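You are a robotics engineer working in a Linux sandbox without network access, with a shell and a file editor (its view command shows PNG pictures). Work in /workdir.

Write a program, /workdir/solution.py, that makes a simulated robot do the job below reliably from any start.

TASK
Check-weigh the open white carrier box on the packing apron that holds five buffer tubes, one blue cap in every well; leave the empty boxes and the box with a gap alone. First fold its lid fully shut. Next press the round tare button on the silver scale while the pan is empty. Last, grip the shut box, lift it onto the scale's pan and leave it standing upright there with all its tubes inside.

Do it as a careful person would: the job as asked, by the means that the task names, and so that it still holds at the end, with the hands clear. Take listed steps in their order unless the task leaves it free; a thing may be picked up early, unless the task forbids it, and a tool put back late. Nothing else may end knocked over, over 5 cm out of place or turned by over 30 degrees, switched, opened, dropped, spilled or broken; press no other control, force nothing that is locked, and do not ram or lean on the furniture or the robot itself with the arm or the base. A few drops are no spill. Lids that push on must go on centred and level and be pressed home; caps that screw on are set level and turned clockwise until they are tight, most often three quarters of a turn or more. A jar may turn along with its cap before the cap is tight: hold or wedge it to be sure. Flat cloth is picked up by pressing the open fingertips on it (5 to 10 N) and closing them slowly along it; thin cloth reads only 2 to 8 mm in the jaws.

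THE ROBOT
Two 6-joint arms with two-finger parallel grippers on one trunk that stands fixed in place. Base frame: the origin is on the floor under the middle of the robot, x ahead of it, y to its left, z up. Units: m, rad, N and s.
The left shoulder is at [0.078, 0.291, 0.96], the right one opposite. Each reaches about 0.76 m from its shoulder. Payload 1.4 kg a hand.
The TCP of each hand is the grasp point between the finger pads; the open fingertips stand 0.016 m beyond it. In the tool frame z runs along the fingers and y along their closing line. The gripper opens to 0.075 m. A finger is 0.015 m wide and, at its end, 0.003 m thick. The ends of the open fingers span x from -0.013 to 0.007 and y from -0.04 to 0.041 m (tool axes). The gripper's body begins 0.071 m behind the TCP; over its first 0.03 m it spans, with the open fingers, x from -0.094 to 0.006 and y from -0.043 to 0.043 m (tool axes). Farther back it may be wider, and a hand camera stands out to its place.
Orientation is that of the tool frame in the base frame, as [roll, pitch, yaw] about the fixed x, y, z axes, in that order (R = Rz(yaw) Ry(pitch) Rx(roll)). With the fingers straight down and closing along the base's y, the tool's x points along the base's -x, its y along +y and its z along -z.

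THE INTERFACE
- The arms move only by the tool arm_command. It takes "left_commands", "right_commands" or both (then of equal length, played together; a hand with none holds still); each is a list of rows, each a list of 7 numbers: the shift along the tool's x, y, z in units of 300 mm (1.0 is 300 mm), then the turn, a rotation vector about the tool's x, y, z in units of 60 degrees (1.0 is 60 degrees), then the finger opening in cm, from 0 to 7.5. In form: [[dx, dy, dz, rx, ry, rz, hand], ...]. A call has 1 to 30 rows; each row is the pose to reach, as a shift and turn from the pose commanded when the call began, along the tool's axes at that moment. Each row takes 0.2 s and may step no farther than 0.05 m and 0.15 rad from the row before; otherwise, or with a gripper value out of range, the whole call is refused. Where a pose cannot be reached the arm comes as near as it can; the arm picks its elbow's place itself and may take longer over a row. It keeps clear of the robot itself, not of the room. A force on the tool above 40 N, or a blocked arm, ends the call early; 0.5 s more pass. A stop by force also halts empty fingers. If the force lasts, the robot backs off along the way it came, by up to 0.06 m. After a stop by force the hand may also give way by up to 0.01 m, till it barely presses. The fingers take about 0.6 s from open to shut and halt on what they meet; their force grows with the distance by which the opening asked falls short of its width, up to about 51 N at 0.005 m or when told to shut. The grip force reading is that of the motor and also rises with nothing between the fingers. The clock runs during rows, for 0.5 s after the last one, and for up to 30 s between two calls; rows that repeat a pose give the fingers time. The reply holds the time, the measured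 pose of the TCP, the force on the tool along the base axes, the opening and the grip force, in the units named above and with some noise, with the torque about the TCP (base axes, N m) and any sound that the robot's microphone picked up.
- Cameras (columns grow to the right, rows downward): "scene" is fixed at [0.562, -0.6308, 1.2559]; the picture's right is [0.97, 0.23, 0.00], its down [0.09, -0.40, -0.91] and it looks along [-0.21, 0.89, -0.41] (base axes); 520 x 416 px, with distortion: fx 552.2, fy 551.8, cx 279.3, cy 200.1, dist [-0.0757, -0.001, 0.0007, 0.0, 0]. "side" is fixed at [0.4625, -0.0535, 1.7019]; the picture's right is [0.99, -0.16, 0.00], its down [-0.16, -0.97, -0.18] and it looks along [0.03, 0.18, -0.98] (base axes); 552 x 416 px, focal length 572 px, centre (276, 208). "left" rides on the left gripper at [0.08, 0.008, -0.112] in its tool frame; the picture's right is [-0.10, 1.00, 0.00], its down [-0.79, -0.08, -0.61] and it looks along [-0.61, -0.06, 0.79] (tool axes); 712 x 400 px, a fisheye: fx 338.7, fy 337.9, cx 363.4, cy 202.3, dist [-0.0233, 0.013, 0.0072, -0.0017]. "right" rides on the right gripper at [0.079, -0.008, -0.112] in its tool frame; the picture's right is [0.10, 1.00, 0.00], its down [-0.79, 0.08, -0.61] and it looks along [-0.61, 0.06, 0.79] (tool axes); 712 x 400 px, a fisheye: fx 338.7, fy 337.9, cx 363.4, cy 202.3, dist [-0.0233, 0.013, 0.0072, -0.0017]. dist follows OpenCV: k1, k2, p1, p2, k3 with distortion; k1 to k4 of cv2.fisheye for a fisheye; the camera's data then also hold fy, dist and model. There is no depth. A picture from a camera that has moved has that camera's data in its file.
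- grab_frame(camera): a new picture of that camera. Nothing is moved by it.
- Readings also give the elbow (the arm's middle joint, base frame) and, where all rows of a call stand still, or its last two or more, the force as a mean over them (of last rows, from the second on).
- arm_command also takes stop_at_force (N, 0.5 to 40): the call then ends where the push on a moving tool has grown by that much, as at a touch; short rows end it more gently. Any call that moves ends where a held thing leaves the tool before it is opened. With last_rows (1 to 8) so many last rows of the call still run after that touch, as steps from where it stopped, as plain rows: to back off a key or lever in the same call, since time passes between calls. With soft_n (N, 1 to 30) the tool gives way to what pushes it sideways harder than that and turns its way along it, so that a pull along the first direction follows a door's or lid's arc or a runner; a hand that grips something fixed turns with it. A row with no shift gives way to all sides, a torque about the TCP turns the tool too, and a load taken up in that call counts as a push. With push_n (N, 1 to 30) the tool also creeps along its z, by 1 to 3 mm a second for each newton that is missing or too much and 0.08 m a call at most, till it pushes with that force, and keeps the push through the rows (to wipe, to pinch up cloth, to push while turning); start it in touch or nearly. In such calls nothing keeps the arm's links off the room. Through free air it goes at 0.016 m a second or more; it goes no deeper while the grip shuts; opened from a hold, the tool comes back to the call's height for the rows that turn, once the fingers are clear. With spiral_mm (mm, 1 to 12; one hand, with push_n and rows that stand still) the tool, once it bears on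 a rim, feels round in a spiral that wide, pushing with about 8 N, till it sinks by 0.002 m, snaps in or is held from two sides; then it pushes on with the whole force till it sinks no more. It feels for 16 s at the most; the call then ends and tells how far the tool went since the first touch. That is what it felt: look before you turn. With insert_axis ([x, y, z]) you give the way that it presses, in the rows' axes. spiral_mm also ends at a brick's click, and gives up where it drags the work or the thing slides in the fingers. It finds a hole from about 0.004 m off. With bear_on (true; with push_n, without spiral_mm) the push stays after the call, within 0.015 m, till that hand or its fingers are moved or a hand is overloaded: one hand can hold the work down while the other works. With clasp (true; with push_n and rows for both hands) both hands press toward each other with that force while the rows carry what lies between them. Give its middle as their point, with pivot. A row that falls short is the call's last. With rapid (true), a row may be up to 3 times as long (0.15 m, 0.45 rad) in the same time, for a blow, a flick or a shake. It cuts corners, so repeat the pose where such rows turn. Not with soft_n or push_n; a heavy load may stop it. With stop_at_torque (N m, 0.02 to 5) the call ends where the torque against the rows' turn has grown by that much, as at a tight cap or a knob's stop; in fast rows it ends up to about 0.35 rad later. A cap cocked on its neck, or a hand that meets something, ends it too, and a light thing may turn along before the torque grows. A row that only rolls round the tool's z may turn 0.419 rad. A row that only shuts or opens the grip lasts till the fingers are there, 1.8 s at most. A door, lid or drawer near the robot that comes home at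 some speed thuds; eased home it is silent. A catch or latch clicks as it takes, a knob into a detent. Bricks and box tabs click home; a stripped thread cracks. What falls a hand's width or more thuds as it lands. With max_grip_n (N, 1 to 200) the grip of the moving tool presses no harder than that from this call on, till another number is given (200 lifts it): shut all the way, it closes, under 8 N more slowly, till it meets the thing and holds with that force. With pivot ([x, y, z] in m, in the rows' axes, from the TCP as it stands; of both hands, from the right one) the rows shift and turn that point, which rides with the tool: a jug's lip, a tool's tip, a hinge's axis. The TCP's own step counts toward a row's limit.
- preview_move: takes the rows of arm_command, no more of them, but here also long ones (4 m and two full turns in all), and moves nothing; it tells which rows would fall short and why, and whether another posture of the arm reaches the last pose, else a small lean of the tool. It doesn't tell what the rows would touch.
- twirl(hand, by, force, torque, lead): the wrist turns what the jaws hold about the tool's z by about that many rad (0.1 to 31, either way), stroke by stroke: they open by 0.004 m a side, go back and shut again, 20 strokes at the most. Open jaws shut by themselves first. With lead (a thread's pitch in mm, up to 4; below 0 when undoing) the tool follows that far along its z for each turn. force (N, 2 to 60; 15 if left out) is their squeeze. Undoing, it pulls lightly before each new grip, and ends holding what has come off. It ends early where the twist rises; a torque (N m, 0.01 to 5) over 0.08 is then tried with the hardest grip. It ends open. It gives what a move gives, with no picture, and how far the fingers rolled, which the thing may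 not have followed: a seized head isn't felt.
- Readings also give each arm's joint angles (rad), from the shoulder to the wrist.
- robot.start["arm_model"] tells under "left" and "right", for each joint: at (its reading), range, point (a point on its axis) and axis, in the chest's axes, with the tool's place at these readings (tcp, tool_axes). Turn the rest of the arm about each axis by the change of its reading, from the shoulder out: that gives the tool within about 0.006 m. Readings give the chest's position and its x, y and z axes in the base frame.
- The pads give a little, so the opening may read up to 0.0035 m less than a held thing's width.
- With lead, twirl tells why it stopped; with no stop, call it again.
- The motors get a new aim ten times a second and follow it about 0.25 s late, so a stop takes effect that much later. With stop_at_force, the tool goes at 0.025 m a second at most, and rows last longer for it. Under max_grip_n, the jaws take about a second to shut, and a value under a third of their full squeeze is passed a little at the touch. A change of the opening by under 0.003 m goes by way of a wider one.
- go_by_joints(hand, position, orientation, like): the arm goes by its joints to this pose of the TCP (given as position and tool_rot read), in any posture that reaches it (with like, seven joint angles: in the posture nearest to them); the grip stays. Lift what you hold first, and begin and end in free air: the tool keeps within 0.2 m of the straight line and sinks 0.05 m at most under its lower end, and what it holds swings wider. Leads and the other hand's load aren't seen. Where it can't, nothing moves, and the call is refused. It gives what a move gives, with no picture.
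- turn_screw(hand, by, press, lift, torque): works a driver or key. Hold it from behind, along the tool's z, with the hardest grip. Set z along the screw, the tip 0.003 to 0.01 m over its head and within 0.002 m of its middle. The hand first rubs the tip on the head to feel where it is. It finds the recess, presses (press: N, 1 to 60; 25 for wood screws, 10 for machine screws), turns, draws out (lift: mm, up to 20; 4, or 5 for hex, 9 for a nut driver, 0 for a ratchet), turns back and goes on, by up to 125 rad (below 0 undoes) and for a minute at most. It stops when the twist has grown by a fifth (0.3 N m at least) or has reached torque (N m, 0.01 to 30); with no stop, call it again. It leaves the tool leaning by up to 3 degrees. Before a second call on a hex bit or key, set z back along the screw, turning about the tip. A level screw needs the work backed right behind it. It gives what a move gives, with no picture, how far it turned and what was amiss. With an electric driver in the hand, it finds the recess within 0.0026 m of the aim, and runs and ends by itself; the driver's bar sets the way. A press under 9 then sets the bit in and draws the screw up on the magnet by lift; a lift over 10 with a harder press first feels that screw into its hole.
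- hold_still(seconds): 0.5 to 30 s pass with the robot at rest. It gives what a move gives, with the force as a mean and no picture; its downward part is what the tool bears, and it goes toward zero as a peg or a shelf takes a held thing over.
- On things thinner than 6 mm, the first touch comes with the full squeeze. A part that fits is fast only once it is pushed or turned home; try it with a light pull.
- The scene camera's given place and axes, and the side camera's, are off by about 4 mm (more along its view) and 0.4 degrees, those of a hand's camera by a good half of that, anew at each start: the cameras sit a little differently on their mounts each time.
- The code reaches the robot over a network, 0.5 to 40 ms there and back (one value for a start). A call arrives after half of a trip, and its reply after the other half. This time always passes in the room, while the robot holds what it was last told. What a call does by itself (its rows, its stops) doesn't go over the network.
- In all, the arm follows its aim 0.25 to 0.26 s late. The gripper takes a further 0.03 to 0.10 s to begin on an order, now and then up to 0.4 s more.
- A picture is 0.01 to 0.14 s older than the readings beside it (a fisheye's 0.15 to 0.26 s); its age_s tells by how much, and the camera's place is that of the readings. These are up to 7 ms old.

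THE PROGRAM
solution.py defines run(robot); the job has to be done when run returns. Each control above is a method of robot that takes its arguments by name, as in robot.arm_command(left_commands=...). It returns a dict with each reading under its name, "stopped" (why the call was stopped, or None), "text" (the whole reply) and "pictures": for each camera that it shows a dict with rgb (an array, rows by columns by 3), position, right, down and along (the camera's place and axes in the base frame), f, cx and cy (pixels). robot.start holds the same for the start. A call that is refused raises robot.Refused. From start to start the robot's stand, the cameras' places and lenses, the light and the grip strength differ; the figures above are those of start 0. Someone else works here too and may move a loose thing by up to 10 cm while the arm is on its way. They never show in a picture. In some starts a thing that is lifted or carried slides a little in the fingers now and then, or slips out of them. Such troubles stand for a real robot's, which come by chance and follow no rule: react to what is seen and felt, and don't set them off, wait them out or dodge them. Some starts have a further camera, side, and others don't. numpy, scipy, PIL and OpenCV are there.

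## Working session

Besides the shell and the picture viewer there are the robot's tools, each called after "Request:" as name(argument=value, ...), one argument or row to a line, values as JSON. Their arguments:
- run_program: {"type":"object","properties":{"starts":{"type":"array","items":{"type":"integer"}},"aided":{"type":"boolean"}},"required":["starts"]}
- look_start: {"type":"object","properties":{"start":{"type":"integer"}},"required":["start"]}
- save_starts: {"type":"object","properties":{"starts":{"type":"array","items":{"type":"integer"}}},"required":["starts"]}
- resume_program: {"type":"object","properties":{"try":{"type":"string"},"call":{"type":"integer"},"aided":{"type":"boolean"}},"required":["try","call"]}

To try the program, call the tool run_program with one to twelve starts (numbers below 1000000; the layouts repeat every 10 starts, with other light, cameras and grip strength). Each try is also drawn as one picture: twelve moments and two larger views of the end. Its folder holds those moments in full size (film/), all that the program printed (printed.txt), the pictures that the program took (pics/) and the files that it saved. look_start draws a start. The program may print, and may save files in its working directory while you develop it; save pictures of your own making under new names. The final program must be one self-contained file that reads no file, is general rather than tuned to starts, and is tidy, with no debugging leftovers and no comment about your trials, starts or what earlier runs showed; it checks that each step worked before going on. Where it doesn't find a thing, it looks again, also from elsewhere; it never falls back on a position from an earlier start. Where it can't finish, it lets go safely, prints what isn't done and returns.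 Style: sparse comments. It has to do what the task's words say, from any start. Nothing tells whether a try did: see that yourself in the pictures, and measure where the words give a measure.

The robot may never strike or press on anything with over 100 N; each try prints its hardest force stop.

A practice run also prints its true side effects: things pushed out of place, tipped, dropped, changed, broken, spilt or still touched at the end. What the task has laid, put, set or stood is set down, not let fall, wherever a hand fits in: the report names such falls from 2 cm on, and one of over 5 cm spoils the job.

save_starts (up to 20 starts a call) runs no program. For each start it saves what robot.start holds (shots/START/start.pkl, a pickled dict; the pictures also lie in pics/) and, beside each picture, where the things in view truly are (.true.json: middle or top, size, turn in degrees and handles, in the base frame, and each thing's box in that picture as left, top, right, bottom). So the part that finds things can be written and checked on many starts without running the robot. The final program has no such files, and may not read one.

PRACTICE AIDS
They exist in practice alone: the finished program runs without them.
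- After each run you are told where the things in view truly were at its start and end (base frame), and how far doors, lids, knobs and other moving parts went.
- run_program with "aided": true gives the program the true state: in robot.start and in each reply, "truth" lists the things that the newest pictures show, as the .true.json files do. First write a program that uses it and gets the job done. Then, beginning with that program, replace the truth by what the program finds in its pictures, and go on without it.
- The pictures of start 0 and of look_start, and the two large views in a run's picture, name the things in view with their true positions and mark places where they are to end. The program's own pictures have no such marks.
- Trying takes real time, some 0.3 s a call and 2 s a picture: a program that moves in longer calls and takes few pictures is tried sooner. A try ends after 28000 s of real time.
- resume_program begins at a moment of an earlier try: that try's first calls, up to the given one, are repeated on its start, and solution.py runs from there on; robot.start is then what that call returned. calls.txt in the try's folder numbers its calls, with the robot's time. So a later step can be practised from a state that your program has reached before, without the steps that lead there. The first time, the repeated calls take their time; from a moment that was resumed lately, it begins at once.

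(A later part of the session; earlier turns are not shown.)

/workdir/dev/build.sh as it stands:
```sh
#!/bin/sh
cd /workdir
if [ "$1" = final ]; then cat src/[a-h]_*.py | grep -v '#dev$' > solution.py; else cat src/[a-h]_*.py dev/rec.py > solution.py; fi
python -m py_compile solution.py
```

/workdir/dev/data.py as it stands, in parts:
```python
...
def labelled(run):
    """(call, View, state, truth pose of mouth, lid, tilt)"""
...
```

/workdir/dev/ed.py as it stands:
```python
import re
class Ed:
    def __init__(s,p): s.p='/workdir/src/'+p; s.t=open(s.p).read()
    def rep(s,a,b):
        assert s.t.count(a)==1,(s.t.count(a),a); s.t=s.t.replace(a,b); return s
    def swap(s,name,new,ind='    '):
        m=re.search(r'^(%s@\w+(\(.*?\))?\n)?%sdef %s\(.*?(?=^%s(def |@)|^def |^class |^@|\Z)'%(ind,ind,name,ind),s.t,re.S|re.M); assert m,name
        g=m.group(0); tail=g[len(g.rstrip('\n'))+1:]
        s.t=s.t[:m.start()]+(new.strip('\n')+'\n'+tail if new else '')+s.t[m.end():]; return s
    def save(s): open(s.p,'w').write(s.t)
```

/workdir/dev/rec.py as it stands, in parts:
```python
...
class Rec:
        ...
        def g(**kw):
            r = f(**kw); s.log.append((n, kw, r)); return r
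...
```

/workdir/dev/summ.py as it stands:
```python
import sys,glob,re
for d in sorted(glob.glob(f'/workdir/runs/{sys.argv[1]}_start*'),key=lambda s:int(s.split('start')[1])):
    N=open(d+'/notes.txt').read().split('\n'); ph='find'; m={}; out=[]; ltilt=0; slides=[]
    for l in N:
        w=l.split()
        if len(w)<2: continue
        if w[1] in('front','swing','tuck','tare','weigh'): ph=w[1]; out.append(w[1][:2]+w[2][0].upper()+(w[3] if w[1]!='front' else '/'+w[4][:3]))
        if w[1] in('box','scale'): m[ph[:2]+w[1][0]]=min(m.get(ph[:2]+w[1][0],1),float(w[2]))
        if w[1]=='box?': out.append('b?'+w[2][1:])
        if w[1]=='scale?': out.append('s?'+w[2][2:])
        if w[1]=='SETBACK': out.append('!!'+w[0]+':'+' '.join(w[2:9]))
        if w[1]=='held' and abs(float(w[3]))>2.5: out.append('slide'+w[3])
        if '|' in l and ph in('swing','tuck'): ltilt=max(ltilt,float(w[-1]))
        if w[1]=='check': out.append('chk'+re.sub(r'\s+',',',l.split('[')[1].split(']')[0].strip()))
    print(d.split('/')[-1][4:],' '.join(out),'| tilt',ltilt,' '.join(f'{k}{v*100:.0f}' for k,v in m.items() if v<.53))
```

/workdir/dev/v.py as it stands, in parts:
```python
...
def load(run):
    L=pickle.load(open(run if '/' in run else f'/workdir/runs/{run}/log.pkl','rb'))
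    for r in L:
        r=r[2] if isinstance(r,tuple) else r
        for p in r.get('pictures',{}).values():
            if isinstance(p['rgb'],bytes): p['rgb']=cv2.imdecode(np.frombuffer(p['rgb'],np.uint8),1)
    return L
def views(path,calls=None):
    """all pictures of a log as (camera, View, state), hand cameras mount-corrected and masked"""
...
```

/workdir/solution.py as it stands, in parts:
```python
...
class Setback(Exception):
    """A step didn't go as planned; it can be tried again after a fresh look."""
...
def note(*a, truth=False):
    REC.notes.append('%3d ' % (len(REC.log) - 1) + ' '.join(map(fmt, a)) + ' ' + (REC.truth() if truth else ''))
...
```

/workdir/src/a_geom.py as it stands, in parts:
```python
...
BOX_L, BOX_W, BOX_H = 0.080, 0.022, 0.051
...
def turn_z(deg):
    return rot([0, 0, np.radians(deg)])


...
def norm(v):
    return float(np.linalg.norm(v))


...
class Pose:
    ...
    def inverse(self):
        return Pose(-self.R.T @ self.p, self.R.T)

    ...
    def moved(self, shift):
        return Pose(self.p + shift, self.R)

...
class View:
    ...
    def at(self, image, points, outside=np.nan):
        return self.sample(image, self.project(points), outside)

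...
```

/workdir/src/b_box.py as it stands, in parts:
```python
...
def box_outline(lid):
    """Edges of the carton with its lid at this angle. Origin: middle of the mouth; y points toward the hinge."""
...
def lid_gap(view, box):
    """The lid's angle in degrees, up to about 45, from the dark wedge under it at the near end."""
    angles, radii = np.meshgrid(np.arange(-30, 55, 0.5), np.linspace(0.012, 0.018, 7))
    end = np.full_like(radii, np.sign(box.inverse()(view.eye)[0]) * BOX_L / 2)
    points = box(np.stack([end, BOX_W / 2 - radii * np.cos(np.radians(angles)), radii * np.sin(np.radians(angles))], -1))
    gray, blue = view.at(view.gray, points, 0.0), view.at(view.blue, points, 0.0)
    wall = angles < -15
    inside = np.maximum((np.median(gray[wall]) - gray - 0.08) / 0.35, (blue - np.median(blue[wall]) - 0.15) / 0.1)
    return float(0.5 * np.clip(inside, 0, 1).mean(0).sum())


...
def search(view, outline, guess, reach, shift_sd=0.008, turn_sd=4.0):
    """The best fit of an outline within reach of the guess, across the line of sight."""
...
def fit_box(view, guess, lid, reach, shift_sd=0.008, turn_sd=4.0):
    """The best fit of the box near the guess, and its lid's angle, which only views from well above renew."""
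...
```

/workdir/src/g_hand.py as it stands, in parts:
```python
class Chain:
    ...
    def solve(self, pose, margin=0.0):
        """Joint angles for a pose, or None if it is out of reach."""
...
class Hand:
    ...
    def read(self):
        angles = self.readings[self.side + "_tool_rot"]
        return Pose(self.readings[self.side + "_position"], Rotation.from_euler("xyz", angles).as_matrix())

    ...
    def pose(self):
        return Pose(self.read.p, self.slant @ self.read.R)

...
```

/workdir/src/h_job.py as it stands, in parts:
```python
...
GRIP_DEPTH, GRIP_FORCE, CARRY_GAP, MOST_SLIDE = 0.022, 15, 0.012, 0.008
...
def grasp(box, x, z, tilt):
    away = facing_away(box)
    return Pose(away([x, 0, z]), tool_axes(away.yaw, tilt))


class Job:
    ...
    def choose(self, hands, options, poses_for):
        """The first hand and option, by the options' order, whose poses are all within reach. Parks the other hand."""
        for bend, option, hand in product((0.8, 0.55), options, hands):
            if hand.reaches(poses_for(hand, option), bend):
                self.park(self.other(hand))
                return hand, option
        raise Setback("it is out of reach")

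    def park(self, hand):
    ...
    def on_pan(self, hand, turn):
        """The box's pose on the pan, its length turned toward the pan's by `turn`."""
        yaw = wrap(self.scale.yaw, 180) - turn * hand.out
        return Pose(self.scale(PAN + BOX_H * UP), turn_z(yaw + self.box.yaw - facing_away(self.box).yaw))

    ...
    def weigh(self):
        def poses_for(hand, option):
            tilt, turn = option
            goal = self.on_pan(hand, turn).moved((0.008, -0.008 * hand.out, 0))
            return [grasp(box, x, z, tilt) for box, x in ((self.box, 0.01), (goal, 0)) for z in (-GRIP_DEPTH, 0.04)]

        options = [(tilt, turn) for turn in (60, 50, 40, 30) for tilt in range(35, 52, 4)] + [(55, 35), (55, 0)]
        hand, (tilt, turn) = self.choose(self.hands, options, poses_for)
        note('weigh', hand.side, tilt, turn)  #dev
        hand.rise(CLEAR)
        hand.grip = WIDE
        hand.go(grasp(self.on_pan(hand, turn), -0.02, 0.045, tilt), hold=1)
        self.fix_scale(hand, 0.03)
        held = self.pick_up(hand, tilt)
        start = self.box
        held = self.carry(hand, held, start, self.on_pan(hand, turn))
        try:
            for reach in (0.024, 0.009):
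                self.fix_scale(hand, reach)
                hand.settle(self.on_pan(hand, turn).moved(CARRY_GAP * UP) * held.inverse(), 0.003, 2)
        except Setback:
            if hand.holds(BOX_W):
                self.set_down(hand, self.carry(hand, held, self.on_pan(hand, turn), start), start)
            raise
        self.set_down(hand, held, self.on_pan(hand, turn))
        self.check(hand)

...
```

```bash
cd /workdir && cat dev/show.py dev/v.py | head -80; cat runs/017_start21/notes.txt | sed -n 86,140p | cut -c1-150
```

```text
from v import *
# show.py cols u0 v0 w h k run:call,call ... : fixed window of pictures
cols,u0,v0,w,h=map(int,sys.argv[1:6]); k=float(sys.argv[6]); ims=[]
for a in sys.argv[7:]:
    run,calls=a.split(':'); calls=[int(c) for c in calls.split(',')]
    L=load(run)
    for c in calls:
        for n,p in L[c][2]['pictures'].items():
            im=np.zeros((h,w,3),np.uint8); x=np.asarray(p['rgb'])[v0:v0+h,u0:u0+w,::-1]; im[:x.shape[0],:x.shape[1]]=x
            ims.append(label(cv2.resize(im,None,fx=k,fy=k,interpolation=cv2.INTER_CUBIC),f'{run}:{c}{n}'))
sheet(ims,cols)
import sys,glob,pickle,time
import numpy as np
np.set_printoptions(precision=1,suppress=True,linewidth=170)
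for _f in sorted(glob.glob('/workdir/src/[a-f]_*.py')): exec(compile(open(_f).read(),_f,'exec'))
def drawfit(view,f,**k): return draw(view,f.outline,f.pose,np.where(f.weight>0,f.support,-1),**k)
def draw(view,outline,pose,sup=None,size=200,k=2,centre=None):
    c=view.project(pose(outline.points).reshape(-1,3).mean(0) if centre is None else centre); o=np.round(c-size/2).astype(int)
    M=np.float32([[k,0,-k*o[0]+(k-1)/2],[0,k,-k*o[1]+(k-1)/2]])
    im=cv2.warpAffine(view.rgb[...,::-1].astype(np.uint8),M,(size*k,size*k),flags=cv2.INTER_CUBIC)
    uv=(view.project(pose(outline.points))-o)*k+(k-1)/2
    for i,u in enumerate(uv):
        s=1 if sup is None else sup[i]
        if s<0: continue
        cv2.polylines(im,[(u*16).astype(np.int32)],False,(0,255*float(s),255*float(1-s)),1,cv2.LINE_AA,4)
    return im
def label(im,t):
    im=np.ascontiguousarray(im); cv2.putText(im,t,(3,14),0,.45,(0,0,0),3); cv2.putText(im,t,(3,14),0,.45,(0,255,255),1); return im
def sheet(ims,cols,out='/workdir/dev/s.png'):
    ims=ims+[ims[0]*0]*(-len(ims)%cols)
    cv2.imwrite(out,np.vstack([np.hstack(ims[i:i+cols]) for i in range(0,len(ims),cols)]))
def tp(r,side): return Pose(r[side+'_position'],Rotation.from_euler('xyz',r[side+'_tool_rot']).as_matrix())
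def load(run):
    L=pickle.load(open(run if '/' in run else f'/workdir/runs/{run}/log.pkl','rb'))
    for r in L:
        r=r[2] if isinstance(r,tuple) else r
        for p in r.get('pictures',{}).values():
            if isinstance(p['rgb'],bytes): p['rgb']=cv2.imdecode(np.frombuffer(p['rgb'],np.uint8),1)
    return L
def views(path,calls=None):
    """all pictures of a log as (camera, View, state), hand cameras mount-corrected and masked"""
    L=load(path); L=[x[2] if isinstance(x,tuple) else x for x in L]; st={}; out=[]; sh={'left':[],'right':[]}
    for k,r in enumerate(L):
        st={**st,**r}; st['call']=k
        for n,pic in r.get('pictures',{}).items():
            if calls is not None and k not in calls and not (n in sh and len(sh[n])<3): continue
            v=View(pic)
            if calls is None or k in calls: out.append((n,v,st))
            if n in sh and st[n+'_opening']>.07 and k and len(sh[n])<3:
                s=mount_shift(v,tp(st,n),st[n+'_opening'])
                if s is not None: sh[n].append(s)
    for n,v,st in out:
        if n in sh:
            T=tp(st,n)
            if sh[n]: v.eye=v.eye+T.R@np.median(sh[n],0)
            mask_gripper(v,T,st[n+'_opening'])
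    return out
180 box 0.82 lid 22.2 d [-2.7 -3.2  4.3] [-0.3  0.1 -0. ] | lid -0.0 [ 543 -151  863] 60 0
180 scale 0.69 d [ 0.3 -1.1  2.5] [0.3 1.5 0.1] 
180 check [3.5 0.2 0. ] 3.6 1.8 
180 SETBACK the lid is not shut 
181 tuck right 30 
184 box 0.82 lid 0.00 d [-0.3 -1.3  0.8] [ 0.  -0.5 -0.1] | lid -0.0 [ 543 -151  863] 60 0
187 box 0.77 lid 0.00 d [2.7 1.3 0.3] [-0.1 -0.7  0.2] | lid -0.0 [ 543 -151  863] 60 0
189 push [-2.1 -2.6  9.8] [-0.2  2.8  5.7]  
191 box 0.83 lid 0.00 d [ 1.4  0.5 -0.8] [-0.  -0.1 -0.2] | lid -0.0 [ 543 -151  863] 60 0
192 push [-1.3 -3.5  4.3] [-0.9  2.4  3.2] 
196 box 0.79 lid 2.0 d [ 2.6 -0.2 -4.8] [-0.6  0.  -0.6] | lid -0.0 [ 543 -151  863] 60 0
196 tuck right 30 
199 box 0.77 lid 0.00 d [-4.3 -0.3  3.6] [0.9 2.5 0.6] | lid -0.0 [ 543 -151  863] 60 0
202 box 0.81 lid 0.00 d [ 1.9  0.4 -0.5] [ 0.  -2.9 -0. ] | lid -0.0 [ 543 -151  863] 60 0
204 push [-3.  -3.2 11.2] [0.4 0.2 4.4]  
206 box 0.84 lid 0.00 d [ 0.  -1.4 -1.2] [-0.6 -0.6 -0.6] | lid -0.0 [ 543 -151  863] 60 0
207 push [-2.5 -2.3  4.6] [-0.7  0.3  3.1] 
211 box 0.83 lid 0.00 d [ 1.1  1.5 -4.5] [-0.5  0.6 -0.4] | lid -0.0 [ 543 -151  863] 60 0
211 weigh right 35 60 
215 scale 0.60 d [-0.8  2.2  2.4] [-0.6  1.5  0.3] 
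219 box 0.83 lid 0.00 d [-2.2 -2.1  4. ] [-0.8 -0.3  0.1] | lid -0.0 [ 543 -151  863] 60 0
222 box 0.84 lid 0.00 d [ 3.2  1.5 -1.9] [-0.1 -0.2  0.2] | lid -0.0 [ 543 -151  863] 60 0
225 box 0.76 lid 0.00 d [ 1.1  0.4 -1.4] [ 0.1 -0.3 -0.1] | lid -0.0 [ 543 -151  863] 60 0
225 top -0.50 
229 box 0.47 lid 0.00 d [ 1.5  0.3 -0.9] [ 0.1 -0.9 -0. ] | lid -0.0 [ 543 -151  863] 60 0
229 top -1.1 
233 gripped 21.2 12.8 
235 held 21.2 -0.20 [-13.6  -0.  -20.1] [ 544 -147  890][ 0  0 60] | lid -0.0 [ 543 -151  863] 59 0
239 held 21.2 0.40 [-13.5  -0.  -19.9] [ 546 -147  908][ 0  0 60] | lid -0.0 [ 544 -151  881] 59 0
242 held 21.2 0.10 [-13.7   0.  -20.2] [ 546 -146  908][ 0  0 60] | lid -0.0 [ 544 -150  881] 60 0
245 held 21.2 -0.50 [-13.8   0.  -20.3] [ 544 -145  907][ 0  0 60] | lid -0.0 [ 543 -148  880] 60 0
247 scale 0.72 d [-2.2 -0.8 -0.1] [0.5 0.9 0.2] 
250 scale 0.69 d [ 0.4 -1.7 -0.2] [-0.3 -0.3 -0.2] 
253 down [-0.3 -0.4  3. ] [ 0.9 -0.4  1.6] | lid -0.0 [ 541 -150  865] 60 1
254 down [ 0.4 -0.2  1.4] [-0.  -0.6 -0.8] | lid -0.0 [ 542 -150  864] 60 0
255 down [ 1.3 -0.   1.1] [-1.  -0.8 -4.5] | lid -0.0 [ 543 -150  864] 60 0
256 down [2.7 0.9 1.1] [-2.6 -1.9 -8.5] | lid -0.0 [ 545 -149  863] 60 0
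259  | lid -0.0 [ 545 -149  864] 60 0
265 box 0.85 lid 3.6 d [-1.4 -5.8  5.3] [-0.5 -0.2 -0.4] | lid -0.0 [ 545 -149  863] 60 0
265 scale 0.68 d [ 0.8 -3.1  3.6] [ 0.3  1.2 -0.3] 
265 check [5.6 2.4 0. ] 3.1 1.8 
```

```bash
cd /workdir/dev && python show.py 3 220 60 300 300 1.6 017_start21:180,184,196,265 017_start6:124,133
```

```text
(no output)
```

View /workdir/dev/s.png

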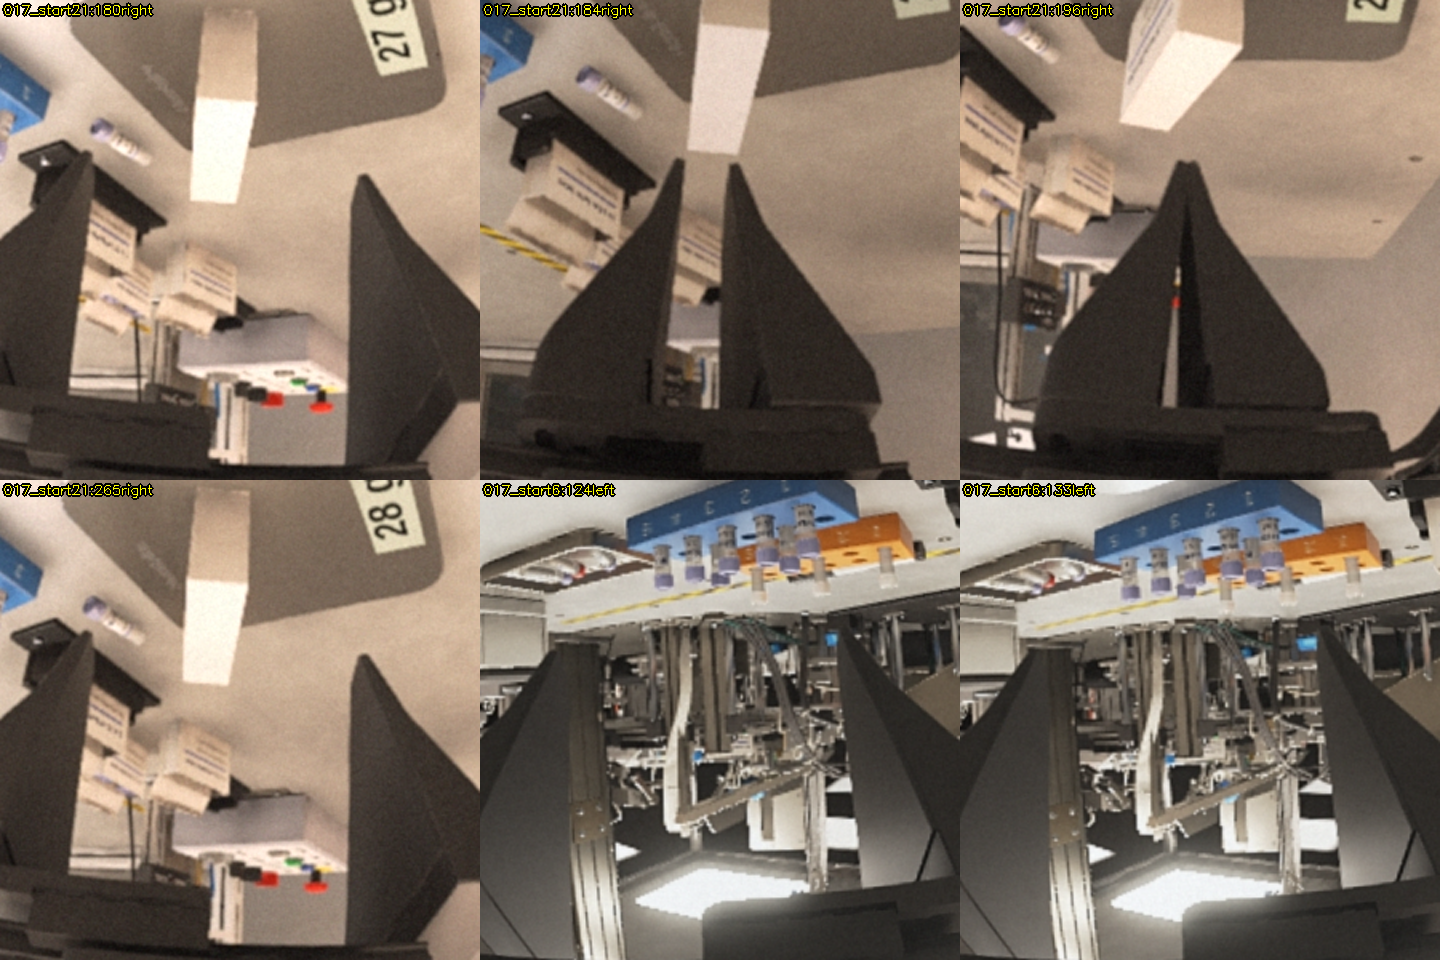

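```bash
cd /workdir/dev && ls; ls -la /tmp/*.pkl; cat data.py | head -50; for r in 014 015; do python summ.py $r | grep -o '^start[0-9]*\|we[LR][0-9]*\|wes[0-9]*' | tr '\n' ' '; echo; done; python show.py 2 0 0 712 400 1 017_start6:124,133; grep -n "scale\|weigh" ../runs/017_start6/notes.txt | tail -8
```

```text
a3.py
a3b.py
build.sh
crop.py
data.py
e1.py
e10.py
e2.py
e3.py
e4.py
e5.py
e6.py
e7.py
e8.py
e9.py
ed.py
kin.py
lag.py
lag2.py
lib0.py
lib1.py
m_scene_0.png
m_scene_1.png
m_side_0.png
m_side_1.png
mk.py
mont.py
ov.py
reach.py
reach2.py
rec.py
s.png
sheet.py
show.py
src_v1
src_v2
summ.py
t1.py
t10.py
t11.py
t12.py
t13.py
t14.py
t15.py
t16.py
t17.py
t18.py
t19.py
t2.py
t20.py
t3.py
t4.py
t5.py
t6.py
t7.py
t8.py
t9.py
trace.py
v.py
z.png
zoom.py
-rw-r--r-- 1 agent agent 11242196 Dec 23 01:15 /tmp/set_009_start0.pkl
-rw-r--r-- 1 agent agent 10864919 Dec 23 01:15 /tmp/set_009_start1.pkl
-rw-r--r-- 1 agent agent 10320565 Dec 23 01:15 /tmp/set_009_start2.pkl
-rw-r--r-- 1 agent agent 20720410 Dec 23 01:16 /tmp/set_010_start10.pkl
-rw-r--r-- 1 agent agent  9325169 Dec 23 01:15 /tmp/set_010_start3.pkl
-rw-r--r-- 1 agent agent 10961877 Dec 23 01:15 /tmp/set_010_start4.pkl
-rw-r--r-- 1 agent agent  9012398 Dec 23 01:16 /tmp/set_010_start5.pkl
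-rw-r--r-- 1 agent agent  7509249 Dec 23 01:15 /tmp/set_010_start6.pkl
-rw-r--r-- 1 agent agent  8827775 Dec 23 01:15 /tmp/set_010_start7.pkl
-rw-r--r-- 1 agent agent 10602053 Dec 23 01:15 /tmp/set_010_start8.pkl
-rw-r--r-- 1 agent agent  9546024 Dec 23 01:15 /tmp/set_010_start9.pkl
-rw-r--r-- 1 agent agent  4123754 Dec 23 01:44 /tmp/strips.pkl
from v import *
import os
def truth_box(st,ref):
    T=st.get('truth') or []
    bs=[x for x in T if x['name']=='carrier box']
    if not bs: return None
    b=min(bs,key=lambda x:norm(np.subtract(x['centre'],ref)))
    if norm(np.subtract(b['centre'],ref))>.06: return None
    ls=[x for x in T if x['name']=='box lid' and norm(np.subtract(x['centre'],b['centre']))<.06]
    return b,(ls[0]['now'] if ls else None)
def labelled(run):
    """(call, View, state, truth pose of mouth, lid, tilt)"""
    out=[]; ref=None
    for n,v,st in views(f'/workdir/runs/{run}/log.pkl'):
        if ref is None:
            bs=[x for x in st.get('truth',[]) if x['name']=='carrier box']; ref=min(bs,key=lambda x:x['centre'][0])['centre']
        if n not in('left','right') or st['call']==0: continue
        t=truth_box(st,ref)
        if t is None or t[1] is None: continue
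        b,lid=t; ref=b['centre']
        out.append((st['call'],n,v,st,Pose(np.add(b['centre'],(0,0,.026)),turn_z(b['yaw'])),lid,b['tilt']))
    return out
def getset(pick=lambda run,c,score,lid,tilt:True,every=1):
    k=0
    for f in sorted(glob.glob('/tmp/set_*.pkl')):
        for run,c,d,T,op,P,s,l,t,Q in pickle.load(open(f,'rb')):
            if not pick(run,c,s,l,t): continue
            k+=1
            if k%every: continue
            d['rgb']=cv2.imdecode(d['rgb'],1); v=View(d); mask_gripper(v,Pose(**T),op)
            yield run,c,v,Pose(**P),s,l,t,Pose(**Q)
start5 weL47 start6 weL51 start12 weL47 start13 weL51 start14 weR43 start15 weL47 start16 weL51 start17 weR43 weR35 
start18 weL47 start19 weR47 start20 weL51 start21 weR47 start22 weL47 start23 weL51 start24 weR47 start25 weL47 start26 weL51 start27 weR43 start28 weL47 start29 weR47 weR35 
63:124 scale 0.39 d [ 5.8  2.9 -8.4] [-0.1 -2.1 -2.9] 
64:124 SETBACK the scale is not where it was 
65:129 scale? (0.60 [573 -44 832][-1  0  3]) 
66:130 weigh left 55 35 
67:133 scale 0.57 d [ 5.2 -2.5 -2.7] [-0.2 -1.4 -3.4] 
82:170 scale 0.57 d [ 1.   0.1 -0.6] [ 0.9 -1.  -0.5] 
83:173 scale 0.51 d [ 0.3  0.1 -0.5] [-0.8 -0.4 -0.3] 
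88:185 scale 0.56 d [-0.6  1.1  1.3] [0.3 0.4 0.4] 
```

View /workdir/dev/s.png

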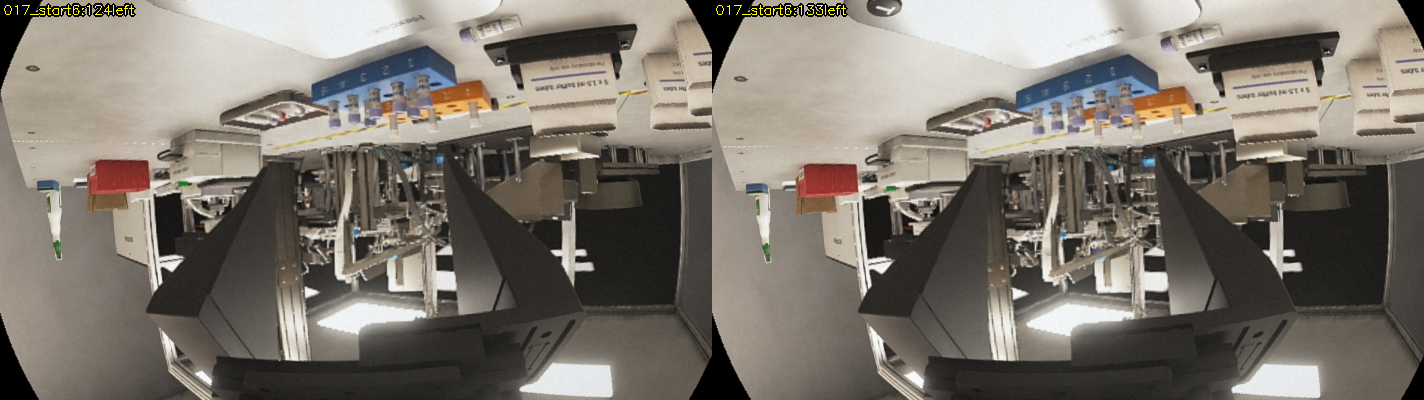

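```bash
cd /workdir/dev && cat > t21.py <<'E'
from v import *
for f in ('g_hand','h_job'): exec(open(f'/workdir/src/{f}.py').read())
st=pickle.load(open('/workdir/shots/0/start.pkl','rb'))
class R: start=st
J=Job(R)
for bx,by in ((.6,.15),(.55,.1),(.55,.05)):
    J.box=Pose([bx,by,.871],np.eye(3)); J.scale=Pose([bx-.03,by-.2,.838],np.eye(3))
    print(bx,by)
    for hand in J.hands:
        for turn in (60,50,40,30,20):
            row=[]
            for tilt in range(35,60,4):
                goal=J.on_pan(hand,turn).moved((0.008,-0.008*hand.out,0))
                ps=[grasp(b,x,z,tilt) for b,x in((J.box,.01),(goal,0)) for z in(-GRIP_DEPTH,.04)]
                qs=[hand.chain.solve(p,.1) for p in ps]
                row.append('  -- ' if any(q is None for q in qs) else '%5.2f'%min(q[2] for q in qs))
            print(' ',hand.side[0],turn,*row)
E
python t21.py
```

```text
0.6 0.15
  l 60   --    --    --    --   0.62  0.85  1.01
  l 50   --    --    --   0.49  0.79  0.98  1.12
  l 40   --    --    --   0.62  0.87  1.04  1.17
  l 30   --    --    --   0.63  0.87  1.04  1.18
  l 20   --    --    --   0.54  0.82  1.00  1.14
  r 60   --    --    --    --    --    --    -- 
  r 50   --    --    --    --    --    --    -- 
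  r 40   --    --    --    --    --    --    -- 
  r 30   --    --    --    --    --    --    -- 
  r 20   --    --    --    --    --    --    -- 
0.55 0.1
  l 60   --    --    --   0.65  0.88  1.04  1.17
  l 50   --    --   0.36  0.76  0.96  1.11  1.24
  l 40   --    --   0.45  0.79  0.99  1.14  1.26
  l 30   --    --   0.36  0.76  0.96  1.11  1.24
  l 20   --    --    --   0.65  0.88  1.04  1.17
  r 60   --    --    --    --    --   0.67  0.86
  r 50   --    --    --    --    --   0.67  0.86
  r 40   --    --    --    --    --   0.67  0.86
  r 30   --    --    --    --    --   0.67  0.86
  r 20   --    --    --    --    --   0.67  0.86
0.55 0.05
  l 60   --    --    --    --    --   0.68  0.88
  l 50   --    --    --    --   0.45  0.77  0.96
  l 40   --    --    --    --   0.48  0.78  0.97
  l 30   --    --    --    --    --   0.72  0.92
  l 20   --    --    --    --    --   0.53  0.79
  r 60   --    --   0.57  0.81  0.97  1.11  1.22
  r 50   --    --   0.57  0.81  0.97  1.11  1.22
  r 40   --    --   0.57  0.81  0.97  1.11  1.22
  r 30   --    --   0.57  0.81  0.97  1.11  1.22
  r 20   --    --   0.57  0.81  0.97  1.11  1.22
```

```bash
cd /workdir/dev && cat > t22.py <<'E'
from v import *
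for f in ('g_hand','h_job'): exec(open(f'/workdir/src/{f}.py').read())
st=pickle.load(open('/workdir/shots/0/start.pkl','rb'))
class R: start=st
class Stop(Exception): pass
class J2(Job):
    def park(s,h): pass
    def choose(s,*a):
        s.got=Job.choose(s,*a); raise Stop
J=J2(R)
def tr(f):
    try: f()
    except Stop: return J.got
    except Setback: return None
def code(g):
    if g is None: return ' ---'
    o=g[1]; return ' %s%2d '[:-1]%(g[0].side[0].upper(),o if np.isscalar(o) else o[0])
mode=sys.argv[1]; yaw=float(sys.argv[2])
for bx,by in ((.6,.15),(.55,.1),(.55,.05)):
    print(bx,by,mode)
    for dx in (.09,.06,.03,0,-.04,-.08):
        rows=['']*3
        for dy in (.09,.06,.03,0,-.03,-.06,-.09):
            if np.hypot(dx,dy)>.101: rows=[r+'    ' for r in rows]; continue
            J.box=Pose([bx,by,.871],np.eye(3)); J.scale=Pose([bx-.03,by-.2,.838],np.eye(3))
            if mode=='box': J.box=Pose([bx+dx,by+dy,.871],turn_z(yaw)); fs=(J.swing_lid,J.tuck_lid,J.weigh)
            else: J.scale=Pose([bx-.03+dx,by-.2+dy,.838],turn_z(yaw)); fs=(J.tare,J.weigh)
            J.lid=30
            for i,f in enumerate(fs): rows[i]+=code(tr(f))
        print('%5.2f'%dx,' |'.join(rows))
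E
time python t22.py box 0; python t22.py scale 0
```

```text
0.6 0.15 box
 0.09          L55 L60 L60         |         L55 L55 L60         |         L51 L55 L55        
 0.06      L50 L50 L55 L55 L60     |     L45 L45 L50 L50 L55     |     L51 L51 L51 L51 L51    
 0.03  L45 L45 L45 L50 L50 L55 L55 | L40 L40 L40 L45 L45 L45 L50 | L51 L51 L51 L51 L51 L51 L51
 0.00  L40 L40 L40 L45 L45 L50 L50 | L30 L35 L35 L35 L40 L40 L45 | L51 L51 L51 L51 L51 L51 L51
-0.04  L40 L40 L40 L40 L40 L40 L45 | L30 L30 L30 L30 L30 L35 L35 | L51 L51 L51 L51 L51 L51 R51
-0.08      L40 L40 L40 L40 L40     |     L30 L30 L30 L30 L30     |     L51 L51 L51 L51 R51    
0.55 0.1 box
 0.09          L50 L55 L55         |         L45 L50 L50         |         L51 L51 L51        
 0.06      L45 L45 L50 L50 L55     |     L40 L40 L40 L45 L50     |     L51 L51 L51 L51 L51    
 0.03  L40 L40 L40 L45 L45 L50 R50 | L30 L30 L35 L35 L40 L45 L45 | L51 L51 L51 L51 L51 L51 R47
 0.00  L40 L40 L40 L40 L45 L45 R45 | L30 L30 L30 L30 L35 L35 L40 | L51 L51 L51 L51 L51 R47 R43
-0.04  L40 L40 L40 L40 L40 L40 R40 | L30 L30 L30 L30 L30 L30 L35 | L51 L51 L51 L51 R47 R39 R35
-0.08      L40 L40 L40 L40 L40     |     L30 L30 L30 L30 L30     |     L51 L51 R43 R39 R35    
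0.55 0.05 box
 0.09          L55 L60 L60         |         L50 L55 L55         |         L55 L55 L55        
 0.06      L50 L50 L55 L55 R55     |     L40 L45 L45 L50 R50     |     L55 L55 L55 R55 R51    
 0.03  L40 L45 L45 L50 L55 R50 R45 | L35 L35 L40 L40 L45 R45 R45 | L55 L55 L55 R55 R51 R43 R39
 0.00  L40 L40 L40 L45 L50 R45 R40 | L30 L30 L35 L35 L40 R40 R35 | L55 L55 R55 R47 R43 R39 R35
-0.04  L40 L40 L40 L40 R40 R40 R40 | L30 L30 L30 L30 L30 L35 R30 | L55 R55 R47 R39 R35 R35 R35
-0.08      L40 L40 L40 L40 R40     |     L30 L30 L30 L30 L30     |     R47 R39 R35 R35 R35    
0.6 0.15 scale
 0.09          R45 R40 R40         |         --- --- ---         |                
 0.06      R40 R35 R35 R35 R30     |     L55 L55 --- --- ---     |        
 0.03  R40 R35 R30 R30 R25 R25 R25 | L51 L51 L55 L55 --- --- --- |
 0.00  R30 R30 R25 R25 R20 R20 R20 | L47 L51 L51 L51 L55 L55 --- |
-0.04  R25 R20 R20 R15 R15 R10 R10 | L39 L39 L43 L47 L51 L51 L55 |
-0.08      R15 R10 R10 R10 R10     |     L35 L35 L39 L43 L47     |        
0.55 0.1 scale
 0.09          R30 R30 R25         |         R55 R55 R55         |                
 0.06      R25 R25 R20 R20 R20     |     L51 L55 R55 R55 R55     |        
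 0.03  R25 R20 R20 R15 R15 R10 R10 | L47 L51 L51 L55 L55 R55 R55 |
 0.00  R20 R15 R10 R10 R10 R10 R10 | L39 L43 L47 L51 L55 L55 R55 |
-0.04  R10 R10 R10 R10 R10 R10 R10 | L35 L35 L39 L43 L47 L51 L55 |
-0.08      R10 R10 R10 R10 R10     |     L35 L35 L35 L43 L47     |        
0.55 0.05 scale
 0.09          R25 R25 R25         |         R47 R51 R51         |                
 0.06      R20 R20 R20 R20 R15     |     R47 R47 R47 R47 R47     |        
 0.03  R20 R15 R15 R15 R10 R10 R10 | R47 R47 R47 R47 R47 R47 R47 |
 0.00  R15 R10 R10 R10 R10 R10 R10 | L47 R47 R47 R47 R47 R47 R47 |
-0.04  R10 R10 R10 R10 R10 R10 R10 | L39 L43 L47 R47 R47 R47 R47 |
-0.08      R10 R10 R10 R10 R10     |     L35 L39 L43 R47 R47     |        
real	0m21.389s
user	0m21.051s
sys	0m0.030s
```

```bash
cd /workdir/dev && python t22.py box 25; python t22.py box -25
```

```text
0.6 0.15 box
 0.09          --- --- ---         |         L60 L60 ---         |         L55 --- ---        
 0.06      L60 L60 L60 --- ---     |     L50 L55 L55 L60 L60     |     L51 L51 L55 L55 ---    
 0.03  L50 L55 L55 L60 L60 L60 R60 | L40 L45 L45 L50 L55 L55 R60 | L51 L51 L51 L51 L51 L55 L55
 0.00  L45 L50 L50 L55 L55 L60 R55 | L35 L35 L40 L40 L45 L50 L55 | L51 L51 L51 L51 L51 L51 L55
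-0.04  L40 L40 L45 L45 L50 L55 R50 | L30 L30 L30 L30 L35 L40 L45 | L51 L51 L51 L51 L51 R51 R47
-0.08      L40 L40 L40 L45 R45     |     L30 L30 L30 L30 L30     |     L51 L51 L51 R47 R47    
0.55 0.1 box
 0.09          L60 L60 R60         |         L55 L60 L60         |         L51 L55 ---        
 0.06      L55 L55 L60 R60 R55     |     L45 L45 L50 L55 R55     |     L51 L51 L51 L55 R55    
 0.03  L45 L50 L50 L55 R55 R50 R45 | L35 L35 L40 L45 L50 R50 R45 | L51 L51 L51 L51 L51 R47 R43
 0.00  L40 L45 L45 L50 R50 R45 R40 | L30 L30 L30 L35 L40 L45 R40 | L51 L51 L51 L51 R47 R43 R39
-0.04  L40 L40 L40 L45 R45 R40 R40 | L30 L30 L30 L30 L30 L35 R35 | L51 L51 L51 R43 R39 R35 R35
-0.08      L40 L40 L40 L40 R40     |     L30 L30 L30 L30 L30     |     R47 R43 R39 R35 R35    
0.55 0.05 box
 0.09          --- R60 R60         |         L60 R60 R60         |         L55 --- R55        
 0.06      L60 R60 R55 R55 R50     |     L50 L55 R55 R50 R50     |     L55 L55 R55 R51 R47    
 0.03  L50 L55 R55 R50 R50 R45 R40 | L40 L40 L45 L50 R45 R45 R40 | L55 L55 R55 R47 R43 R43 R39
 0.00  L45 L50 R50 R45 R45 R40 R40 | L30 L35 L40 L45 R40 R40 R35 | L55 R51 R47 R43 R39 R35 R35
-0.04  L40 L45 R45 R40 R40 R40 R40 | L30 L30 L30 L35 R35 R30 R30 | R51 R47 R39 R35 R35 R35 R35
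-0.08      L40 L40 R40 R40 R40     |     L30 L30 L30 L30 R30     |     R39 R35 R35 R35 R35    
0.6 0.15 box
 0.09          L55 L55 L60         |         L55 L55 L55         |         L51 L55 L55        
 0.06      L50 L50 L50 L50 L55     |     L45 L45 L50 L50 L50     |     L51 L51 L51 L51 L51    
 0.03  L40 L40 L45 L45 L45 L45 L50 | L40 L40 L40 L40 L45 L45 L50 | L51 L51 L51 L51 L51 L51 L51
 0.00  L40 L40 L40 L40 L40 L40 L45 | L35 L35 L35 L35 L40 L40 L40 | L51 L51 L51 L51 L51 L51 L51
-0.04  L40 L40 L40 L40 L40 L40 L40 | L30 L30 L30 L30 L30 L30 L35 | L51 L51 L51 L51 L51 L51 L51
-0.08      L40 L40 L40 L40 L40     |     L30 L30 L30 L30 L30     |     L51 L51 L51 L51 L51    
0.55 0.1 box
 0.09          L45 L50 L50         |         L45 L45 L50         |         L51 L51 L51        
 0.06      L40 L40 L45 L45 L50     |     L40 L40 L40 L45 L45     |     L51 L51 L51 L51 L51    
 0.03  L40 L40 L40 L40 L40 L45 L45 | L30 L30 L35 L35 L35 L40 L45 | L51 L51 L51 L51 L51 L51 L51
 0.00  L40 L40 L40 L40 L40 L40 L40 | L30 L30 L30 L30 L30 L35 L40 | L51 L51 L51 L51 L51 L51 L51
-0.04  L40 L40 L40 L40 L40 L40 L40 | L30 L30 L30 L30 L30 L30 L30 | L51 L51 L51 L51 L51 L51 R47
-0.08      L40 L40 L40 L40 L40     |     L30 L30 L30 L30 L30     |     L51 L51 L51 L51 R47    
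0.55 0.05 box
 0.09          L50 L50 L55         |         L50 L50 L55         |         L55 L55 L55        
 0.06      L40 L45 L45 L50 L55     |     L40 L40 L45 L50 L50     |     L55 L55 L55 L55 L55    
 0.03  L40 L40 L40 L40 L45 L50 L50 | L35 L35 L35 L40 L40 L45 L50 | L55 L55 L55 L55 L55 L55 R51
 0.00  L40 L40 L40 L40 L40 L45 L50 | L30 L30 L30 L35 L35 L40 L45 | L55 L55 L55 L55 L55 R51 R43
-0.04  L40 L40 L40 L40 L40 L40 R40 | L30 L30 L30 L30 L30 L35 L35 | L55 L55 L55 L55 R51 R39 R35
-0.08      L40 L40 L40 L40 L40     |     L30 L30 L30 L30 L30     |     L55 L55 R51 R35 R35    
```

```bash
cd /workdir/dev && cat > t23.py <<'E'
from v import *
import re,os
# replay: lid_gap variants on all logged close views with true lid
def variants(view, box):
    angles, radii = np.meshgrid(np.arange(-30, 55, 0.5), np.linspace(0.012, 0.018, 7))
    end = np.full_like(radii, np.sign(box.inverse()(view.eye)[0]) * BOX_L / 2)
    points = box(np.stack([end, BOX_W / 2 - radii * np.cos(np.radians(angles)), radii * np.sin(np.radians(angles))], -1))
    gray, blue = view.at(view.gray, points, 0.0), view.at(view.blue, points, 0.0)
    return gray.astype(np.float16),blue.astype(np.float16)
out=[]
G={}
for f in ('g_hand','h_job'): exec(open(f'/workdir/src/{f}.py').read())
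from data import labelled
for d in sorted(glob.glob('/workdir/runs/01[457]_start*')):
    run=d.split('/')[-1]; N={}
    for l in open(d+'/notes.txt'):
        w=l.split()
        if len(w)>3 and w[1]=='box' and float(w[2])>.45: N[int(w[0])]=float(w[4])
    for c,n,v,st,P,lid,tilt in labelled(run):
        if c not in N or lid>48 or N[c]>50: continue
        if lid<1 and c%3 and N[c]<1.5: continue
        if st[n+'_position'][2]>1.0: continue
        fit=search(v,box_outline(5*round(lid/5)),P,0.03,0.01,5.0)
        eye=fit.pose.inverse()(v.eye)
        if fit.score<.45 or eye[2]<.25*norm(eye): continue
        out.append((run,c,lid,N[c],fit.score,*variants(v,fit.pose)))
pickle.dump(out,open('/tmp/wedges.pkl','wb')); print(len(out))
E
time python t23.py
```

```text
273
real	1m5.845s
user	1m5.273s
sys	0m0.752s
```

```bash
cd /workdir/dev && cat > t24.py <<'E'
import pickle,numpy as np
D=pickle.load(open('/tmp/wedges.pkl','rb'))
angles=np.meshgrid(np.arange(-30, 55, 0.5), np.linspace(0.012, 0.018, 7))[0]; wall=angles<-15
def f(gray,blue,mode):
    gray=gray.astype(float); blue=blue.astype(float)
    dark=np.median(gray[wall])-gray; b=(blue - np.median(blue[wall]) - 0.15) / 0.1
    if mode==1: b=b*(dark>-0.1)
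    if mode==2: b=b*(dark>-0.2)
    if mode==3: b=b*0
    if mode==4: b=b*(dark>0)
    inside=np.maximum((dark-.08)/.35,b)
    return .5*np.clip(inside,0,1).mean(0).sum()
R=np.array([[d[2]]+[f(d[5],d[6],m) for m in range(5)] for d in D])
sh=R[:,0]<.6
np.set_printoptions(precision=1,suppress=True)
print(sh.sum(),'shut: top',*[np.sort(R[sh,m+1])[-6:] for m in range(5)],sep='\n')
for d,r in zip(D,R):
    if (r[0]<.6 and r[2]>1.5) : print(d[0],d[1],r)
o=~sh
for lo,hi in((.6,4),(4,10),(10,20),(20,30),(30,48)):
    k=(R[:,0]>=lo)&(R[:,0]<hi); e=R[k,1:]-R[k,:1]; print(lo,hi,k.sum(),e.mean(0),e.std(0),e.min(0))
for d,r in zip(D,R):
    if .6<=r[0]<8: print(d[0],d[1],r)
E
python t24.py
```

```text
32
shut: top
[0. 0. 0. 0. 0. 0.]
[0. 0. 0. 0. 0. 0.]
[0. 0. 0. 0. 0. 0.]
[0. 0. 0. 0. 0. 0.]
[0. 0. 0. 0. 0. 0.]
0.6 4 9 [-1.1 -1.1 -1.1 -1.1 -1.1] [0.5 0.5 0.5 0.5 0.5] [-2.1 -2.1 -2.1 -2.1 -2.1]
4 10 12 [-0.3 -0.3 -0.3 -0.3 -0.3] [0.7 0.7 0.7 0.7 0.7] [-1.5 -1.5 -1.5 -1.5 -1.5]
10 20 69 [-0.3 -0.3 -0.3 -0.3 -0.3] [0.7 0.7 0.7 0.7 0.7] [-2.8 -2.8 -2.8 -2.8 -2.8]
20 30 92 [-0.7 -0.7 -0.7 -0.7 -0.7] [1. 1. 1. 1. 1.] [-3.2 -3.2 -3.2 -3.2 -3.2]
30 48 59 [-1.7 -1.7 -1.7 -1.7 -1.7] [2.7 2.7 2.7 2.7 2.7] [-19.8 -19.8 -19.8 -19.8 -19.8]
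014_start12 78 [5.4 5.1 5.1 5.1 5.1 5.1]
014_start13 73 [4.2 4.6 4.6 4.6 4.6 4.6]
014_start5 73 [1. 0. 0. 0. 0. 0.]
015_start19 67 [5.5 5.5 5.5 5.5 5.5 5.5]
015_start20 70 [1.2 0.1 0.1 0.1 0.1 0.1]
015_start21 61 [3.9 1.8 1.8 1.8 1.8 1.8]
015_start22 65 [7.  7.5 7.5 7.5 7.5 7.5]
015_start22 68 [2.1 0.4 0.4 0.4 0.4 0.4]
015_start24 72 [0.9 0.2 0.2 0.2 0.2 0.2]
015_start26 71 [6.4 5.3 5.3 5.3 5.3 5.3]
015_start28 72 [7.6 7.1 7.1 7.1 7.1 7.1]
015_start29 76 [1.7 0.7 0.7 0.7 0.7 0.7]
017_start17 66 [6.8 5.5 5.5 5.5 5.5 5.5]
017_start2 72 [2.6 1.3 1.3 1.3 1.3 1.3]
017_start24 65 [6.9 7.1 7.1 7.1 7.1 7.1]
017_start29 83 [1.3 0.8 0.8 0.8 0.8 0.8]
017_start6 87 [2.5 1.8 1.8 1.8 1.8 1.8]
```

```bash
cd /workdir/dev && python - <<'E'
from ed import Ed
Ed('b_box.py').rep('''    inside = np.maximum((np.median(gray[wall]) - gray - 0.08) / 0.35, (blue - np.median(blue[wall]) - 0.15) / 0.1)
''','''    darker, bluer = np.median(gray[wall]) - gray, blue - np.median(blue[wall])
    inside = np.maximum((darker - 0.08) / 0.35, (bluer - 0.15) / 0.1 * (darker > -0.05))
''').save()
Ed('h_job.py').rep('product((0.8, 0.55)','product((0.75, 0.55)').rep("grasp(self.on_pan(hand, turn), -0.02, 0.045, tilt), hold=1","grasp(self.on_pan(hand, turn), -0.06, 0.03, tilt), hold=1").save()
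E
cat > t25.py <<'E'
from v import *
import re
# all box looks with the true lid shut: fit from the truth in the notes
for d in sorted(glob.glob('/workdir/runs/%s_start*'%sys.argv[1])):
    N={}
    for l in open(d+'/notes.txt'):
        m=re.match(r' *(\d+) box ([\d.]+) lid ([\d.]+).*\| lid (-?[\d.]+) \[ *(-?\d+) +(-?\d+) +(\d+)\] (-?\d+)',l)
        if m and abs(float(m[4]))<.6 and (float(m[3])>.8 or int(m[7])>860): N[int(m[1])]=(float(m[3]),Pose(np.array([int(m[5]),int(m[6]),int(m[7])+26])/1e3,turn_z(float(m[8]))))
    o=[]
    for n,v,st in views(d+'/log.pkl',set(N)):
        old,P=N[st['call']]; fit,lid=fit_box(v,P,0,.03,.01,5.)
        o.append('%d:%.1f>%.1f'%(st['call'],old,lid))
    print(d[-11:],*o)
E
python t25.py '01[457]'
```

```text
014_start12 168:0.0>0.0
014_start13 166:0.0>0.0
014_start14 153:0.0>0.0
014_start15 160:0.0>0.0
014_start16 152:0.0>0.0
014_start17 115:2.0>0.0 118:2.0>0.0 123:2.0>0.0 160:10.2>0.0 167:10.2>0.0 195:0.0>0.0
/014_start5 160:0.0>0.0
/014_start6 159:0.0>0.0
015_start18 166:0.0>0.0
015_start19 156:0.0>0.0
015_start20 160:0.0>0.0
015_start21 66:41.5>0.0
015_start22 154:0.0>0.0
015_start23 167:0.0>0.0
015_start24 180:0.0>0.0
015_start25 161:0.0>0.0
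015_start26 161:0.0>0.0
015_start27 172:0.0>0.0
015_start28 159:0.0>0.0
015_start29 202:0.0>0.0
017_start17 156:0.0>0.0
/017_start2 161:0.0>0.0
017_start21 180:22.2>0.0 184:0.0>0.0 187:0.0>0.0 191:0.0>0.0 196:2.0>0.0 199:0.0>0.0 202:0.0>0.0 206:0.0>0.0 211:0.0>0.0 219:0.0>0.0 222:0.0>0.0 225:0.0>0.0 229:0.0>0.0 265:3.6>0.0
017_start24 152:0.0>0.0
017_start29 172:0.0>0.0
/017_start6 185:0.0>0.0
```

```bash
cd /workdir/dev && python - <<'E'
from ed import Ed
Ed('h_job.py').rep('''                return hand, option
        raise Setback("it is out of reach")''','''                return hand, option
        self.box_known = self.scale_known = False
        raise Setback("it is out of reach")''').save()
E
cat > fake.py <<'E'


PLAN = {}
def _wrap(name, method):
    f = getattr(Job, method)
    def g(self, *a, **k):
        if name in PLAN:
            what, d, yaw = PLAN.pop(name); t = getattr(self, what)
            setattr(self, what, Pose(t.p + d, turn_z(t.yaw + yaw))); note('SETBACK FAKE', name, what, *np.round(d[:2] * 1e3), round(yaw))
        return f(self, *a, **k)
    setattr(Job, method, g)
for _n, _m in dict(front='find_front', swing='swing_lid', tuck='tuck_lid', tare='tare', weighb='weigh', weighs='weigh').items(): _wrap(_n, _m)
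_run2 = run
def run(robot):
    rng = np.random.default_rng(int(np.asarray(robot.start['pictures']['left']['rgb']).sum()))
    for name in rng.choice(['front', 'swing', 'tuck', 'tare', 'weighb', 'weighs'], 3, replace=False):
        while True:
            d = np.r_[rng.uniform(-.1, .03), rng.uniform(-.1, .1), 0]
            if .025 < norm(d) < .1: break
        PLAN[name] = ('scale' if name in ('tare', 'weighs') else 'box', d, rng.uniform(-20, 20))
    _run2(robot)
E
./build.sh && cat fake.py >> ../solution.py
```

```text
(no output)
```

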